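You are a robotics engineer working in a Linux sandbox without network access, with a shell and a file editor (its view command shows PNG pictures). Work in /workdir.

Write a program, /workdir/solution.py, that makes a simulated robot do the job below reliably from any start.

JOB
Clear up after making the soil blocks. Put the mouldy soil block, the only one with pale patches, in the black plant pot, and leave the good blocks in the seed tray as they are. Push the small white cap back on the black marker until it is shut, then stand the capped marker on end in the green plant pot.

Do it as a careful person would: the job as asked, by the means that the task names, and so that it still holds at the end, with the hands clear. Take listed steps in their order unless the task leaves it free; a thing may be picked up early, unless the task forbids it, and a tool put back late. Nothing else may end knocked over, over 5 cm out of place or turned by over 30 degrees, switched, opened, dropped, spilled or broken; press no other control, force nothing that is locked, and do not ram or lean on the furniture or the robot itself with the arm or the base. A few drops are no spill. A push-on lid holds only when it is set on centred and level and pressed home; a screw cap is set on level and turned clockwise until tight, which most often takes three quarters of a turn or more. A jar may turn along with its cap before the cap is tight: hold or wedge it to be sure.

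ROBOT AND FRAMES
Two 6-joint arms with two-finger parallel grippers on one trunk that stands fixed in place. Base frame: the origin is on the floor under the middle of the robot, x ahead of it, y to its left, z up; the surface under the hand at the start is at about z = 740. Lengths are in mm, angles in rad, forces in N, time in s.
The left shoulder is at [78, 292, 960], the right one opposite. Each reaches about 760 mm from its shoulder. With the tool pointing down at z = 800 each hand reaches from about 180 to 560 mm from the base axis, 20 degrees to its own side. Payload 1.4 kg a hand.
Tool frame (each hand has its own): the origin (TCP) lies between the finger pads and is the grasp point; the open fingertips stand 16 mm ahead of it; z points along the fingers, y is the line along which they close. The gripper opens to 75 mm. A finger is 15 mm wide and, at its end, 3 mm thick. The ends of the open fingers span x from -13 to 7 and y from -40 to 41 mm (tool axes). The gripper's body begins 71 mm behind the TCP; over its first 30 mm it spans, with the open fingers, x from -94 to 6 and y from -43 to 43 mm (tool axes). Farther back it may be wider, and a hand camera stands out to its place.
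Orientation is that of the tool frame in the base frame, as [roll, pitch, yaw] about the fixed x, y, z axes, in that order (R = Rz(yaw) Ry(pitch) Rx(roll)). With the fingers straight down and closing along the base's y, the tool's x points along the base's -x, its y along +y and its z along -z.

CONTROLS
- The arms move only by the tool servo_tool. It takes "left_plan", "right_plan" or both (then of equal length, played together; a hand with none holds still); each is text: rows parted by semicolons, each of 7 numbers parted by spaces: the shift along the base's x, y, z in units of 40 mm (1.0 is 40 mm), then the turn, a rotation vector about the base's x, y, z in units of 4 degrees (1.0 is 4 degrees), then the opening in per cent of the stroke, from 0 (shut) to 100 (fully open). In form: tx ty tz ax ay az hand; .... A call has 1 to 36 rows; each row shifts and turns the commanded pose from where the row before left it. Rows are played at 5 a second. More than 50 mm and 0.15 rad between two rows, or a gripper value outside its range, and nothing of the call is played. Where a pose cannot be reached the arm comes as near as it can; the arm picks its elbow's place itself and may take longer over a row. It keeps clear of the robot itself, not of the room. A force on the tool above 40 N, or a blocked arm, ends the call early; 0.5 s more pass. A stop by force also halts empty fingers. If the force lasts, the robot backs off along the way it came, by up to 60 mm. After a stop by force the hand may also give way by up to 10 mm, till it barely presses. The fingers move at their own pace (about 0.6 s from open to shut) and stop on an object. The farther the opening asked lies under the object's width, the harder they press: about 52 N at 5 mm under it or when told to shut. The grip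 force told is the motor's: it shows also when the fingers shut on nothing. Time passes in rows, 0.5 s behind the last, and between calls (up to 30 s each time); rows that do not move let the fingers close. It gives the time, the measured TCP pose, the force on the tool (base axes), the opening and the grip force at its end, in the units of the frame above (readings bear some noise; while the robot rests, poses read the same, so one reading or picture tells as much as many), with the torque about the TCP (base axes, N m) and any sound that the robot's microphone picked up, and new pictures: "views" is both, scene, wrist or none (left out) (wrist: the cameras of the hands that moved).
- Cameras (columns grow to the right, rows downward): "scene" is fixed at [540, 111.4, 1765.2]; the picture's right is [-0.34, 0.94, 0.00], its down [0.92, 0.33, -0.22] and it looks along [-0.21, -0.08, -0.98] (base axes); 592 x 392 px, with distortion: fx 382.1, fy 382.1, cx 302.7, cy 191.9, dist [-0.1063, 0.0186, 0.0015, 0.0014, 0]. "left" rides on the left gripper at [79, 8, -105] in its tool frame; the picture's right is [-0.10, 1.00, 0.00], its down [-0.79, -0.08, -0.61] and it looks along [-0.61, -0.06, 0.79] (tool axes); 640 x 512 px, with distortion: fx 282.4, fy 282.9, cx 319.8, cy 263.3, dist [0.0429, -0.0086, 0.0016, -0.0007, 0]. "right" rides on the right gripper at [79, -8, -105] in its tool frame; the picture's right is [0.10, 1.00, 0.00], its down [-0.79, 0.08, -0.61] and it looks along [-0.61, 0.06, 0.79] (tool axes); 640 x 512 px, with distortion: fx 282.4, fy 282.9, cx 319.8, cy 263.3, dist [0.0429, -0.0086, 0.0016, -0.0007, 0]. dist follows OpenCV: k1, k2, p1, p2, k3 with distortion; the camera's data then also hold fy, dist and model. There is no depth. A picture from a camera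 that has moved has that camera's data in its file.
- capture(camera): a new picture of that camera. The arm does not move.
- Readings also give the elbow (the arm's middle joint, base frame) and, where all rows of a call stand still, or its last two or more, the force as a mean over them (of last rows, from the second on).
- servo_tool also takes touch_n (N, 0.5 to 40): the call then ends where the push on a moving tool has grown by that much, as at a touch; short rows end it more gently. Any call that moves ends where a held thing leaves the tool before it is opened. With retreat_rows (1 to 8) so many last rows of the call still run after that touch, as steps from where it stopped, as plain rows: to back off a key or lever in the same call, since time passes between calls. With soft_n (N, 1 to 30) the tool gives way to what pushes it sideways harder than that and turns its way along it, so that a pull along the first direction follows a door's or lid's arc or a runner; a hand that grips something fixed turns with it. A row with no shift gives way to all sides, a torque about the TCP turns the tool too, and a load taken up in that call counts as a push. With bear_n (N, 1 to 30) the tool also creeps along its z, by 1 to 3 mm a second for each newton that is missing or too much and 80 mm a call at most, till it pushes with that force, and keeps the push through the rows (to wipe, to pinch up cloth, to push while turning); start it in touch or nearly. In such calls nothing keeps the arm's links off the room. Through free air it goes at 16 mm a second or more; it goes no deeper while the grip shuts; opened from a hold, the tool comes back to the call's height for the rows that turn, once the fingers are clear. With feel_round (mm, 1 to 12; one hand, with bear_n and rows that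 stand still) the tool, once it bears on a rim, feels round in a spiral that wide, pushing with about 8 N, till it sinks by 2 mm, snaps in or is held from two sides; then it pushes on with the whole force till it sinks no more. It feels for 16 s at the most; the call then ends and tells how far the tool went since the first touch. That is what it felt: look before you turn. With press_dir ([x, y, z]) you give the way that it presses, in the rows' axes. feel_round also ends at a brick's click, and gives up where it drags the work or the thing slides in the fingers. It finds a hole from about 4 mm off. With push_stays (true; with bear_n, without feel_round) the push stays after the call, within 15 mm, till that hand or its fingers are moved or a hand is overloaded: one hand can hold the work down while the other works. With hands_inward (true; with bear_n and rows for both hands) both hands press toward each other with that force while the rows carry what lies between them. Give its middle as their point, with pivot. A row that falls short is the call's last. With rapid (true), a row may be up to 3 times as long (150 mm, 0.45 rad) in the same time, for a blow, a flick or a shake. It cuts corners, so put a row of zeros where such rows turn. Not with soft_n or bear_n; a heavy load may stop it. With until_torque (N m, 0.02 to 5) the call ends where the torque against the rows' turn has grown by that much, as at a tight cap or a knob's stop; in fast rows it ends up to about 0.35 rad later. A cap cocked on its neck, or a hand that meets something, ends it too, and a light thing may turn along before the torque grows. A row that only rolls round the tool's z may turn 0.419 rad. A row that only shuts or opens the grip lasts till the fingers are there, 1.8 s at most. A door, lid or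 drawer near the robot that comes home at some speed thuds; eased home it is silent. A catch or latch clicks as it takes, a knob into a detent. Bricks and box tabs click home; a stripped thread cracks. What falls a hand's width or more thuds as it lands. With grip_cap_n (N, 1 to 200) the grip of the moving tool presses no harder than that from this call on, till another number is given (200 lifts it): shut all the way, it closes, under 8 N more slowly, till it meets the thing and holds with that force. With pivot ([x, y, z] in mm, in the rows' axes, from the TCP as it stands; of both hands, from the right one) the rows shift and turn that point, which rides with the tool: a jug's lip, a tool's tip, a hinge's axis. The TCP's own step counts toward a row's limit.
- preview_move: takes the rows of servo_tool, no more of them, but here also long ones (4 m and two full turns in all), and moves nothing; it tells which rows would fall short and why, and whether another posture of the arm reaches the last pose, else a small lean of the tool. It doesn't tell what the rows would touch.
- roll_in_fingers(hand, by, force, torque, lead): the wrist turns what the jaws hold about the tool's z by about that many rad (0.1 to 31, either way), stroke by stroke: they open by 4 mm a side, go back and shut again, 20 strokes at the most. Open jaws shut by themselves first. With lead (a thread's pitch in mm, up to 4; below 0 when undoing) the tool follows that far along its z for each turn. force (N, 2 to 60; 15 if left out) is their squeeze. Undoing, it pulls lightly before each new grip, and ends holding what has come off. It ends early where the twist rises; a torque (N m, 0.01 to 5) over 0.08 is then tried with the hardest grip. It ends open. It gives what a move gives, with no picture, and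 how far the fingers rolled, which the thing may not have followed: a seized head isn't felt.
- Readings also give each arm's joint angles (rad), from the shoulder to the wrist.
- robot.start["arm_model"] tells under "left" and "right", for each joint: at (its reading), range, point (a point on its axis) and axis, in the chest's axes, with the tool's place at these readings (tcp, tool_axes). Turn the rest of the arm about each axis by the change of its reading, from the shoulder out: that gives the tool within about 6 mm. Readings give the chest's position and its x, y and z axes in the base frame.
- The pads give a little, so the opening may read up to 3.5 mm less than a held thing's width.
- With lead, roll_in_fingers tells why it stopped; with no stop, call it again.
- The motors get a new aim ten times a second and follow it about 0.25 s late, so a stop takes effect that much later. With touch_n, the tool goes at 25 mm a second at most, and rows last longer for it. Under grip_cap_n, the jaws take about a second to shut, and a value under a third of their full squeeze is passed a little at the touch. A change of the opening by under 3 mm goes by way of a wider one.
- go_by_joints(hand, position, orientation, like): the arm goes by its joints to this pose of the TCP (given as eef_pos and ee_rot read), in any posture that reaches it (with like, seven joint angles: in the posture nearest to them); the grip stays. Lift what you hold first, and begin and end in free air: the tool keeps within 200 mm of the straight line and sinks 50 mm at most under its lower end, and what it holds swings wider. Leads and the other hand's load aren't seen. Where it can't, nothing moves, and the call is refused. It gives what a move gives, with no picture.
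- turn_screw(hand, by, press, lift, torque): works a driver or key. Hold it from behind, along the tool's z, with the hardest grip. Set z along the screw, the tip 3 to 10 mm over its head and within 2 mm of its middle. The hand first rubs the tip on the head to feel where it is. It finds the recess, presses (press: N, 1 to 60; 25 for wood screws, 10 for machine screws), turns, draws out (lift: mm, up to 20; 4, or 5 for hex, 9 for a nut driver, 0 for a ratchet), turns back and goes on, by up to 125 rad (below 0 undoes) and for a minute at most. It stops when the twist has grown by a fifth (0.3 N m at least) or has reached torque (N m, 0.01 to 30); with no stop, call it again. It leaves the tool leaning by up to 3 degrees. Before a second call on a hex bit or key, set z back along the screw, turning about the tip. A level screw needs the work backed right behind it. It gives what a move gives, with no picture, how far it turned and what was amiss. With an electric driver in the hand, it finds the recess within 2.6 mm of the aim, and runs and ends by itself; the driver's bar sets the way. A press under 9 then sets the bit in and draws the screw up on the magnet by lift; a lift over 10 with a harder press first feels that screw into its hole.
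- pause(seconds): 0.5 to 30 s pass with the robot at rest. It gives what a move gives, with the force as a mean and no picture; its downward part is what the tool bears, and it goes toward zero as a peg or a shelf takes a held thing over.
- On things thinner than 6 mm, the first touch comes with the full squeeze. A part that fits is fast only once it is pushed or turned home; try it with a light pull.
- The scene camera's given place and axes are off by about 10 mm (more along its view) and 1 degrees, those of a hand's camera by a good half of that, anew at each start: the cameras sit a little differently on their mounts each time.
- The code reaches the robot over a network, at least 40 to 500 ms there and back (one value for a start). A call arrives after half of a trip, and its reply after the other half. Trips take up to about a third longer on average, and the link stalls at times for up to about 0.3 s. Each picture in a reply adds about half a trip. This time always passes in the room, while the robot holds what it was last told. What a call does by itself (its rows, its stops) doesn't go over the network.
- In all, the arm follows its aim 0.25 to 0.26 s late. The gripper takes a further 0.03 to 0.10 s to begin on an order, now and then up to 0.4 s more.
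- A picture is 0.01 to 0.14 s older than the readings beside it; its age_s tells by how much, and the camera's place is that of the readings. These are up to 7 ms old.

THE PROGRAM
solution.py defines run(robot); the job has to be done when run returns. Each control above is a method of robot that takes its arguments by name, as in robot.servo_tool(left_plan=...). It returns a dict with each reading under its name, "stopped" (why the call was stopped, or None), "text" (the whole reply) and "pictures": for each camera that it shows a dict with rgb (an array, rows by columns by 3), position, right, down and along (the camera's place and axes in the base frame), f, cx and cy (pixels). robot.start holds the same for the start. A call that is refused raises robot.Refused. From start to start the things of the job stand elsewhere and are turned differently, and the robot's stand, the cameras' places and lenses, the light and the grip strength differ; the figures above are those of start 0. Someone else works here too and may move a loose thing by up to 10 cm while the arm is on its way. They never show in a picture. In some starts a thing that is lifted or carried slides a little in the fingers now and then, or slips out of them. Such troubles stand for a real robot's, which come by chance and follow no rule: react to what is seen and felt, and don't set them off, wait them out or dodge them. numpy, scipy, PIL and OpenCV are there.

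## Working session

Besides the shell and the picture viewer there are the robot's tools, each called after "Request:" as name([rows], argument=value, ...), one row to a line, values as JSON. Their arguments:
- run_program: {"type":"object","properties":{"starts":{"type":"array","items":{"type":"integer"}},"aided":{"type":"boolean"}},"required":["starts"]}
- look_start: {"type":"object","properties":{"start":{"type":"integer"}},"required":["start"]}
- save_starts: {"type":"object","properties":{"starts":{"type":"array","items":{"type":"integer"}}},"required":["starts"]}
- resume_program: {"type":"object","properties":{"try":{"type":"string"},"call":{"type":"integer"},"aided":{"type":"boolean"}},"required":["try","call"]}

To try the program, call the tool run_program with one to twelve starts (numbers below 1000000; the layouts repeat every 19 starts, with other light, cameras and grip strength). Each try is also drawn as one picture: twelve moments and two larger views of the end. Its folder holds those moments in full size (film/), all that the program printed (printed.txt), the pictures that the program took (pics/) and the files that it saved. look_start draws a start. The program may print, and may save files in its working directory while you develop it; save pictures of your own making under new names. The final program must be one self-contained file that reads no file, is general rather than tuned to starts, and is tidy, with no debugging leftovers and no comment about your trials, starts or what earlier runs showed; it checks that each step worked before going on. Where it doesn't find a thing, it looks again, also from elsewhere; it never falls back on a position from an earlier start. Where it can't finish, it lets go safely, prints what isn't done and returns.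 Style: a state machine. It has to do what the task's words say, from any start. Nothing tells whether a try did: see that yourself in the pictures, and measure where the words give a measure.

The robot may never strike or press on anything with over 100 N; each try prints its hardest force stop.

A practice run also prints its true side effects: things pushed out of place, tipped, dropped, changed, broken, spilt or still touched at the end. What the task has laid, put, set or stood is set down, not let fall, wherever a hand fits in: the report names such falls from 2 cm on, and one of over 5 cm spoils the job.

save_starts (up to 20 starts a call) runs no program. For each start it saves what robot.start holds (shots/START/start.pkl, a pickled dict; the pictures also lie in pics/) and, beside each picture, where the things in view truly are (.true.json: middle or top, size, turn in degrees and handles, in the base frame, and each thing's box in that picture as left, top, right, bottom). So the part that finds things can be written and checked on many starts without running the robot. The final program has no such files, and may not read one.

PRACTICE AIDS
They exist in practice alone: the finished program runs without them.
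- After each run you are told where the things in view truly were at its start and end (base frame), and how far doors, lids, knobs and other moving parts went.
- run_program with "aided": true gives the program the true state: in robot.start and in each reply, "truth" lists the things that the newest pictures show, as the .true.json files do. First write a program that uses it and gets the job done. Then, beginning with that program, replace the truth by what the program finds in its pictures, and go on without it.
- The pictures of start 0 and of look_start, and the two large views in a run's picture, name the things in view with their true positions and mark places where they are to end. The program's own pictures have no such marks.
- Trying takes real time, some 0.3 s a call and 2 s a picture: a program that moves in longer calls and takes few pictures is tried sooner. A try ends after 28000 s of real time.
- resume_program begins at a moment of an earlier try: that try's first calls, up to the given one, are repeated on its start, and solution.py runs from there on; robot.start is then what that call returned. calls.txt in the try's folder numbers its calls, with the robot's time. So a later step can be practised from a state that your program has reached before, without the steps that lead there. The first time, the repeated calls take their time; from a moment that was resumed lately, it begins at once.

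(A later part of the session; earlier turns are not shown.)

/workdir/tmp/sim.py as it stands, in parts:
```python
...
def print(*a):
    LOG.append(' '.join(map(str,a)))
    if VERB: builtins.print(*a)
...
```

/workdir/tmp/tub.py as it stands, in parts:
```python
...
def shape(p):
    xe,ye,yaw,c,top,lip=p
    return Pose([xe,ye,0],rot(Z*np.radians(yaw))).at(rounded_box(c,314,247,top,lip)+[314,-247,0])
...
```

Request:
run_program(starts=[3808,5708,5712,5713,5714,5715,5716,5717,5718,5707,5710])

```text
start 3808: the program ran to its end; ended at 327 s after 164 calls; force stops 0; side effects: none; picture: runs/060_start3808/film.png
truly, at the start (base frame, mm): mouldy soil block middle [733.0, 22.0, 766.0], turned 180.0 degrees; plastic plant pot middle [462.0, -182.0, 785.0], turned 147.0 degrees; garden marker middle [347.0, -29.0, 748.0], turned -90.0 degrees; plastic plant pot middle [577.0, 359.0, 785.0], turned 29.0 degrees; marker cap middle [409.0, 130.0, 760.0], turned 180.0 degrees
truly, at the end (base frame, mm): mouldy soil block middle [461.0, -183.0, 765.0], turned -162.0 degrees; plastic plant pot middle [461.0, -183.0, 785.0], turned 147.0 degrees; garden marker middle [578.0, 358.0, 806.0], turned -104.0 degrees; plastic plant pot middle [577.0, 359.0, 785.0], turned 29.0 degrees; marker cap middle [577.0, 358.0, 860.0], turned -179.0 degrees

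start 5708: the program ran to its end; ended at 583 s after 257 calls; force stops 0; side effects: none; picture: runs/060_start5708/film.png
truly, at the start (base frame, mm): mouldy soil block middle [733.0, 23.0, 766.0], turned 180.0 degrees; plastic plant pot middle [462.0, -182.0, 785.0], turned 147.0 degrees; garden marker middle [347.0, -29.0, 748.0], turned -90.0 degrees; plastic plant pot middle [577.0, 359.0, 785.0], turned 29.0 degrees; marker cap middle [409.0, 130.0, 760.0], turned -180.0 degrees
truly, at the end (base frame, mm): mouldy soil block middle [462.0, -184.0, 765.0], turned -162.0 degrees; plastic plant pot middle [462.0, -183.0, 785.0], turned 148.0 degrees; garden marker middle [578.0, 360.0, 806.0], turned -112.0 degrees; plastic plant pot middle [577.0, 359.0, 785.0], turned 29.0 degrees; marker cap middle [577.0, 360.0, 860.0], turned 175.0 degrees
take_block: the block isn't where it was
take_block: the jaws missed the block

start 5712: the program ran to its end; ended at 319 s after 159 calls; force stops 0; side effects: none; picture: runs/060_start5712/film.png
truly, at the start (base frame, mm): mouldy soil block middle [683.0, -27.0, 766.0], turned 180.0 degrees; plastic plant pot middle [434.0, -141.0, 785.0], turned -9.0 degrees; garden marker middle [297.0, -79.0, 748.0], turned -90.0 degrees; plastic plant pot middle [535.0, 193.0, 785.0], turned 4.0 degrees; marker cap middle [359.0, 80.0, 760.0], turned -180.0 degrees
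truly, at the end (base frame, mm): mouldy soil block middle [433.0, -141.0, 765.0], turned -157.0 degrees; plastic plant pot middle [434.0, -141.0, 785.0], turned -7.0 degrees; garden marker middle [533.0, 192.0, 806.0], turned -125.0 degrees; plastic plant pot middle [535.0, 193.0, 785.0], turned 4.0 degrees; marker cap middle [532.0, 193.0, 860.0], turned 166.0 degrees

start 5713: the program ran to its end; ended at 320 s after 160 calls; force stops 0; side effects: none; picture: runs/060_start5713/film.png
truly, at the start (base frame, mm): mouldy soil block middle [733.0, -28.0, 766.0], turned 180.0 degrees; plastic plant pot middle [446.0, -269.0, 785.0], turned -66.0 degrees; garden marker middle [347.0, -79.0, 748.0], turned -90.0 degrees; plastic plant pot middle [441.0, 228.0, 785.0], turned 172.0 degrees; marker cap middle [409.0, 80.0, 760.0], turned 180.0 degrees
truly, at the end (base frame, mm): mouldy soil block middle [445.0, -271.0, 765.0], turned -171.0 degrees; plastic plant pot middle [446.0, -271.0, 785.0], turned -66.0 degrees; garden marker middle [438.0, 229.0, 806.0], turned -112.0 degrees; plastic plant pot middle [441.0, 228.0, 785.0], turned 172.0 degrees; marker cap middle [438.0, 229.0, 860.0], turned 165.0 degrees

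start 5714: the program ran to its end; ended at 338 s after 157 calls; force stops 0; side effects: none; picture: runs/060_start5714/film.png
truly, at the start (base frame, mm): mouldy soil block middle [733.0, 22.0, 766.0], turned 180.0 degrees; plastic plant pot middle [406.0, -204.0, 785.0], turned 16.0 degrees; garden marker middle [347.0, -29.0, 748.0], turned -90.0 degrees; plastic plant pot middle [450.0, 289.0, 785.0], turned -69.0 degrees; marker cap middle [409.0, 130.0, 760.0], turned 180.0 degrees
truly, at the end (base frame, mm): mouldy soil block middle [407.0, -203.0, 765.0], turned -166.0 degrees; plastic plant pot middle [407.0, -203.0, 785.0], turned 15.0 degrees; garden marker middle [451.0, 288.0, 806.0], turned -87.0 degrees; plastic plant pot middle [450.0, 289.0, 785.0], turned -69.0 degrees; marker cap middle [450.0, 288.0, 860.0], turned -179.0 degrees

start 5715: the program ran to its end; ended at 552 s after 233 calls; force stops 0; side effects: none; picture: runs/060_start5715/film.png
truly, at the start (base frame, mm): mouldy soil block middle [733.0, 22.0, 766.0], turned 180.0 degrees; plastic plant pot middle [410.0, -221.0, 785.0], turned 151.0 degrees; garden marker middle [347.0, -29.0, 748.0], turned -90.0 degrees; plastic plant pot middle [409.0, 253.0, 785.0], turned 82.0 degrees; marker cap middle [409.0, 130.0, 760.0], turned 180.0 degrees
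truly, at the end (base frame, mm): mouldy soil block middle [409.0, -224.0, 765.0], turned 103.0 degrees; plastic plant pot middle [409.0, -223.0, 785.0], turned 153.0 degrees; garden marker middle [407.0, 253.0, 806.0], turned -114.0 degrees; plastic plant pot middle [409.0, 253.0, 785.0], turned 82.0 degrees; marker cap middle [406.0, 253.0, 860.0], turned 170.0 degrees
take_block: the jaws missed the block
take_block: the block has slipped out of the fingers

start 5716: the program ran to its end; ended at 313 s after 157 calls; force stops 0; side effects: none; picture: runs/060_start5716/film.png
truly, at the start (base frame, mm): mouldy soil block middle [633.0, 23.0, 766.0], turned 180.0 degrees; plastic plant pot middle [290.0, -118.0, 785.0], turned 81.0 degrees; garden marker middle [247.0, -29.0, 748.0], turned -90.0 degrees; plastic plant pot middle [373.0, 230.0, 785.0], turned 178.0 degrees; marker cap middle [309.0, 130.0, 760.0], turned -180.0 degrees
truly, at the end (base frame, mm): mouldy soil block middle [291.0, -119.0, 765.0], turned 116.0 degrees; plastic plant pot middle [291.0, -119.0, 785.0], turned 79.0 degrees; garden marker middle [373.0, 230.0, 806.0], turned 10.0 degrees; plastic plant pot middle [373.0, 230.0, 785.0], turned 178.0 degrees; marker cap middle [372.0, 231.0, 860.0], turned 178.0 degrees
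take_block: the jaws missed the block

start 5717: the program ran to its end; ended at 353 s after 172 calls; force stops 0; side effects: none; picture: runs/060_start5717/film.png
truly, at the start (base frame, mm): mouldy soil block middle [683.0, -78.0, 766.0], turned 180.0 degrees; plastic plant pot middle [406.0, -275.0, 785.0], turned -81.0 degrees; garden marker middle [297.0, -129.0, 748.0], turned -90.0 degrees; plastic plant pot middle [512.0, 159.0, 785.0], turned 120.0 degrees; marker cap middle [359.0, 30.0, 760.0], turned 180.0 degrees
truly, at the end (base frame, mm): mouldy soil block middle [401.0, -278.0, 767.0], turned 176.0 degrees; plastic plant pot middle [400.0, -277.0, 785.0], turned -78.0 degrees; garden marker middle [512.0, 162.0, 806.0], turned -125.0 degrees; plastic plant pot middle [512.0, 159.0, 785.0], turned 120.0 degrees; marker cap middle [511.0, 162.0, 860.0], turned 146.0 degrees
take_block: the jaws missed the block

start 5718: the program ran to its end; ended at 328 s after 172 calls; force stops 0; side effects: none; picture: runs/060_start5718/film.png
truly, at the start (base frame, mm): mouldy soil block middle [683.0, -78.0, 766.0], turned 180.0 degrees; plastic plant pot middle [436.0, -250.0, 785.0], turned 93.0 degrees; garden marker middle [297.0, -129.0, 748.0], turned -90.0 degrees; plastic plant pot middle [529.0, 295.0, 785.0], turned -49.0 degrees; marker cap middle [359.0, 30.0, 760.0], turned 180.0 degrees
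truly, at the end (base frame, mm): mouldy soil block middle [436.0, -250.0, 765.0], turned -171.0 degrees; plastic plant pot middle [434.0, -250.0, 785.0], turned 94.0 degrees; garden marker middle [531.0, 297.0, 806.0], turned -101.0 degrees; plastic plant pot middle [529.0, 295.0, 785.0], turned -49.0 degrees; marker cap middle [530.0, 297.0, 860.0], turned 174.0 degrees
take_block: the jaws missed the block

start 5707: the program ran to its end; ended at 337 s after 159 calls; force stops 0; side effects: none; picture: runs/060_start5707/film.png
truly, at the start (base frame, mm): mouldy soil block middle [733.0, 22.0, 766.0], turned 180.0 degrees; plastic plant pot middle [423.0, -241.0, 785.0], turned -10.0 degrees; garden marker middle [347.0, -29.0, 748.0], turned -90.0 degrees; plastic plant pot middle [584.0, 348.0, 785.0], turned 123.0 degrees; marker cap middle [409.0, 130.0, 760.0], turned 180.0 degrees
truly, at the end (base frame, mm): mouldy soil block middle [423.0, -242.0, 765.0], turned -171.0 degrees; plastic plant pot middle [423.0, -242.0, 785.0], turned -12.0 degrees; garden marker middle [585.0, 346.0, 806.0], turned -84.0 degrees; plastic plant pot middle [584.0, 348.0, 785.0], turned 123.0 degrees; marker cap middle [584.0, 346.0, 860.0], turned -176.0 degrees

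start 5710: the program ran to its end; ended at 376 s after 166 calls; force stops 0; side effects: none; picture: runs/060_start5710/film.png
truly, at the start (base frame, mm): mouldy soil block middle [683.0, -28.0, 766.0], turned 180.0 degrees; plastic plant pot middle [405.0, -186.0, 785.0], turned -18.0 degrees; garden marker middle [297.0, -79.0, 748.0], turned -90.0 degrees; plastic plant pot middle [489.0, 283.0, 785.0], turned 31.0 degrees; marker cap middle [359.0, 80.0, 760.0], turned 180.0 degrees
truly, at the end (base frame, mm): mouldy soil block middle [399.0, -193.0, 765.0], turned -162.0 degrees; plastic plant pot middle [400.0, -194.0, 785.0], turned -22.0 degrees; garden marker middle [488.0, 282.0, 806.0], turned -98.0 degrees; plastic plant pot middle [489.0, 283.0, 785.0], turned 31.0 degrees; marker cap middle [487.0, 282.0, 860.0], turned 179.0 degrees
take_block: the jaws missed the block
```

```bash
cd /workdir; cmp solution.py runs/060_start5710/solution.py && echo tested-file; grep -nE "note\(|open\(|pickle|truth|imwrite" solution.py | head; ls runs/060_start5710/film; python3 - <<'EOF'
import cv2,glob,numpy as np
ims=[]
for d in sorted(glob.glob('runs/060_start*')):
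    f=cv2.imread(d+'/film.png'); h,w=f.shape[:2]
    c=f[int(h*0.55):]; c=cv2.resize(c,(960,int(c.shape[0]*960/w)),interpolation=cv2.INTER_AREA)
    cv2.putText(c,d[-4:],(5,c.shape[0]-10),0,0.9,(0,0,255),2); ims.append(c)
print(h,w)
ims.append(0*ims[0])
cv2.imwrite('tmp/end_a.png',np.vstack([np.hstack(ims[i:i+2]) for i in (0,2,4)]))
cv2.imwrite('tmp/end_b.png',np.vstack([np.hstack(ims[i:i+2]) for i in (6,8,10)]))
EOF
tail -n 5 runs/060_*/printed.txt
```

```text
tested-file
00_0s.png
01_20s.png
02_41s.png
03_58s.png
04_96s.png
05_115s.png
06_159s.png
07_195s.png
08_228s.png
09_270s.png
10_326s.png
11_376s.png
1000 1280
==> runs/060_start3808/printed.txt <==

==> runs/060_start5707/printed.txt <==

==> runs/060_start5708/printed.txt <==
take_block: the block isn't where it was
take_block: the jaws missed the block

==> runs/060_start5710/printed.txt <==
take_block: the jaws missed the block

==> runs/060_start5712/printed.txt <==

==> runs/060_start5713/printed.txt <==

==> runs/060_start5714/printed.txt <==

==> runs/060_start5715/printed.txt <==
take_block: the jaws missed the block
take_block: the block has slipped out of the fingers

==> runs/060_start5716/printed.txt <==
take_block: the jaws missed the block

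==> runs/060_start5717/printed.txt <==
take_block: the jaws missed the block

==> runs/060_start5718/printed.txt <==
take_block: the jaws missed the block
```

View /workdir/tmp/end_a.png

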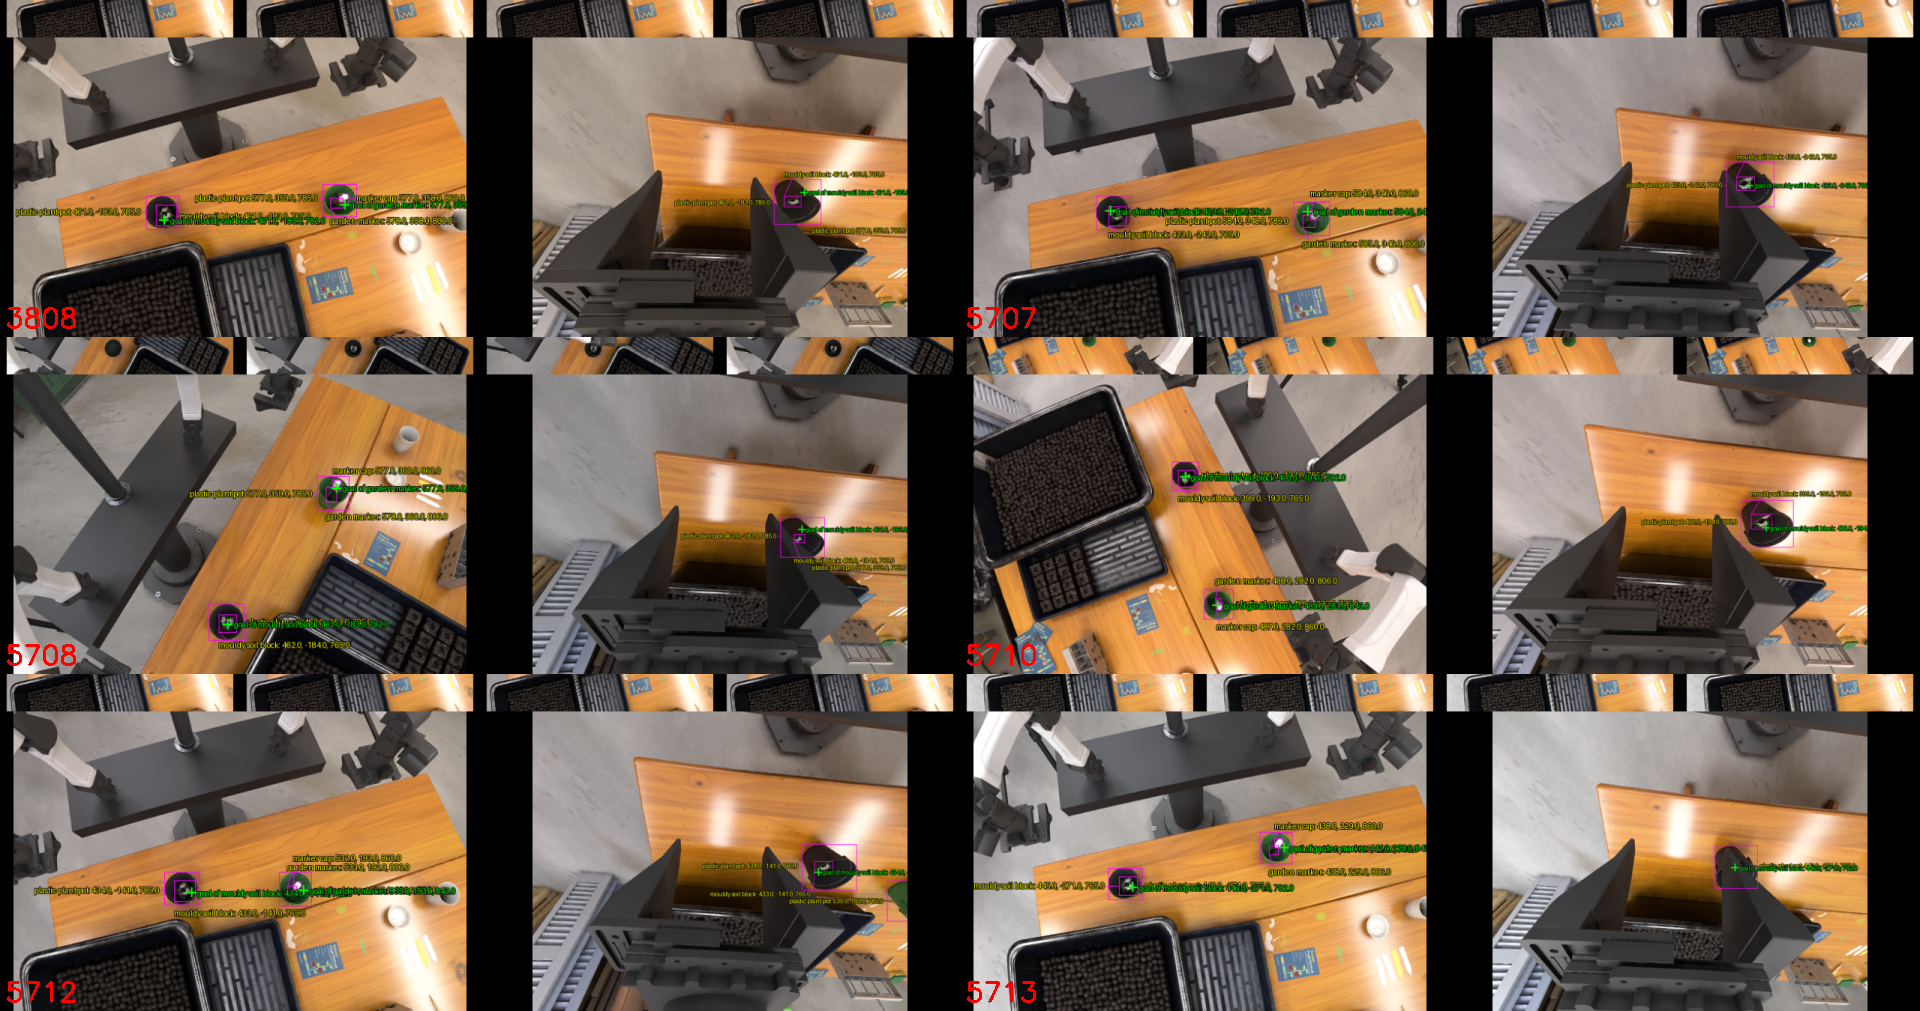

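View /workdir/tmp/end_b.png

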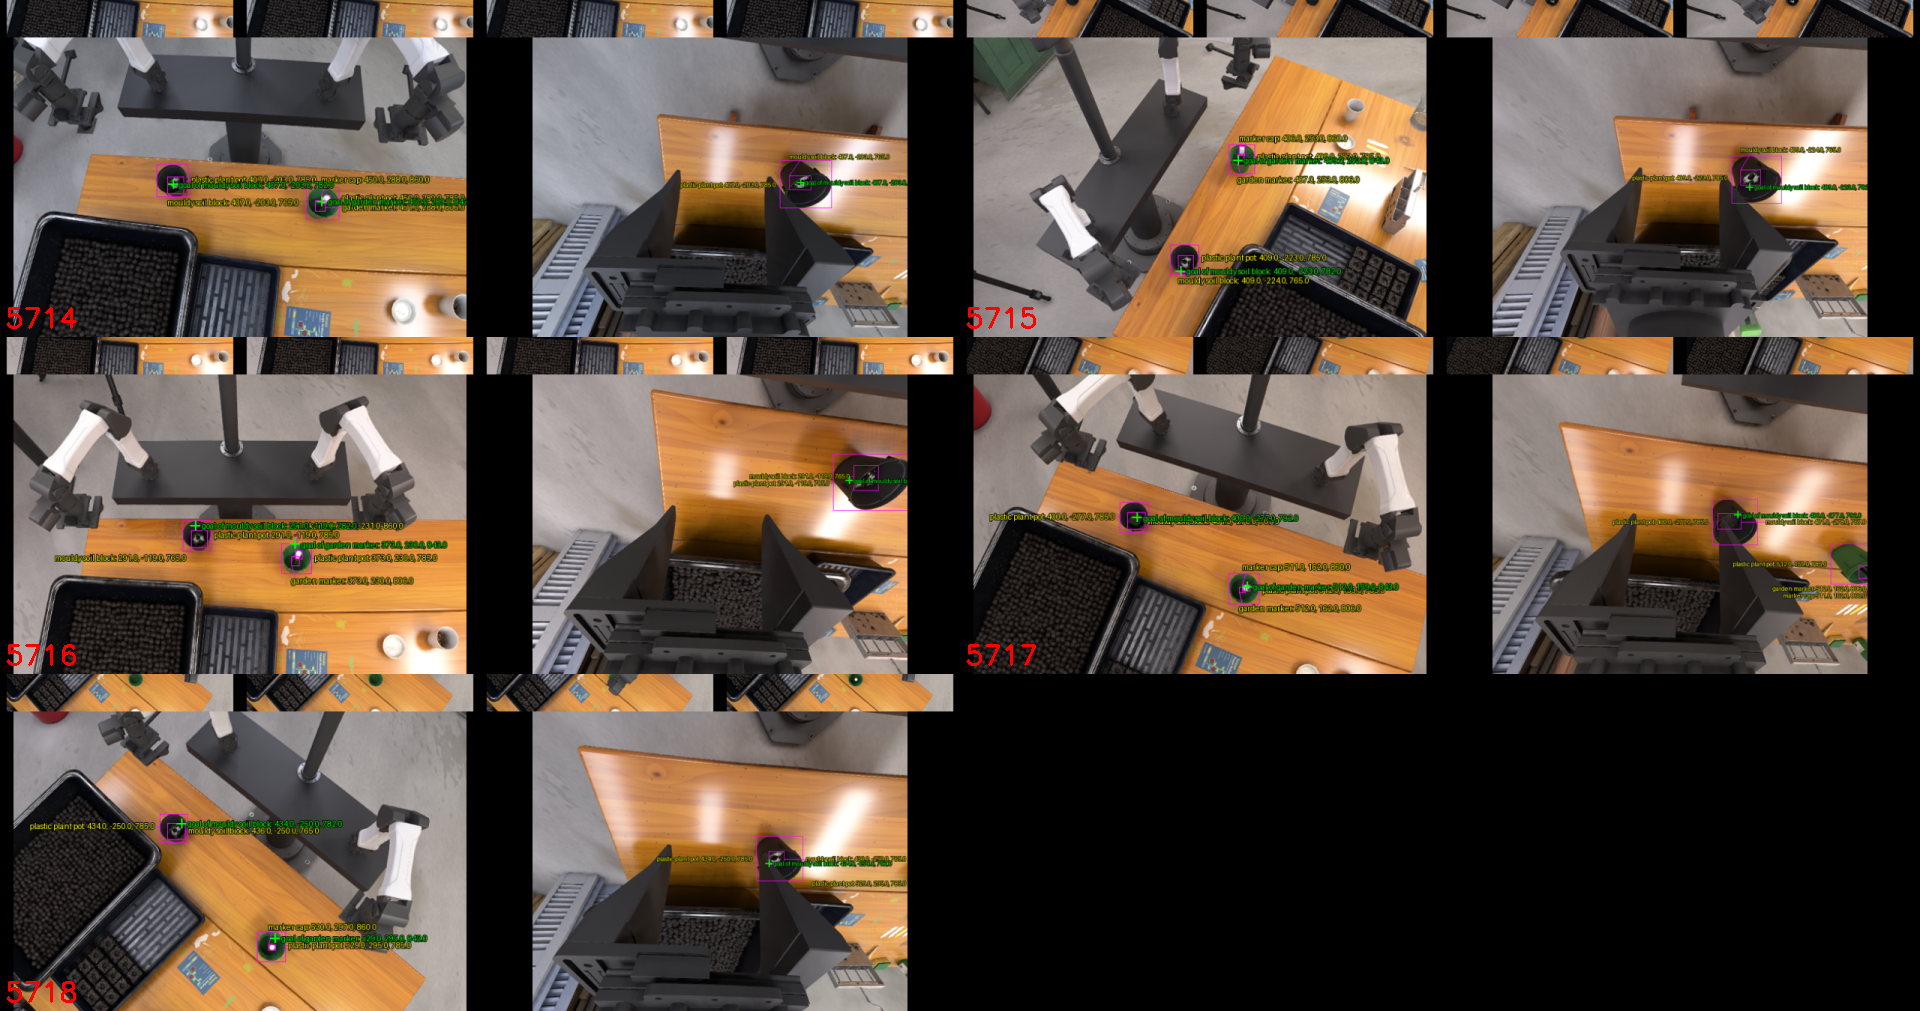

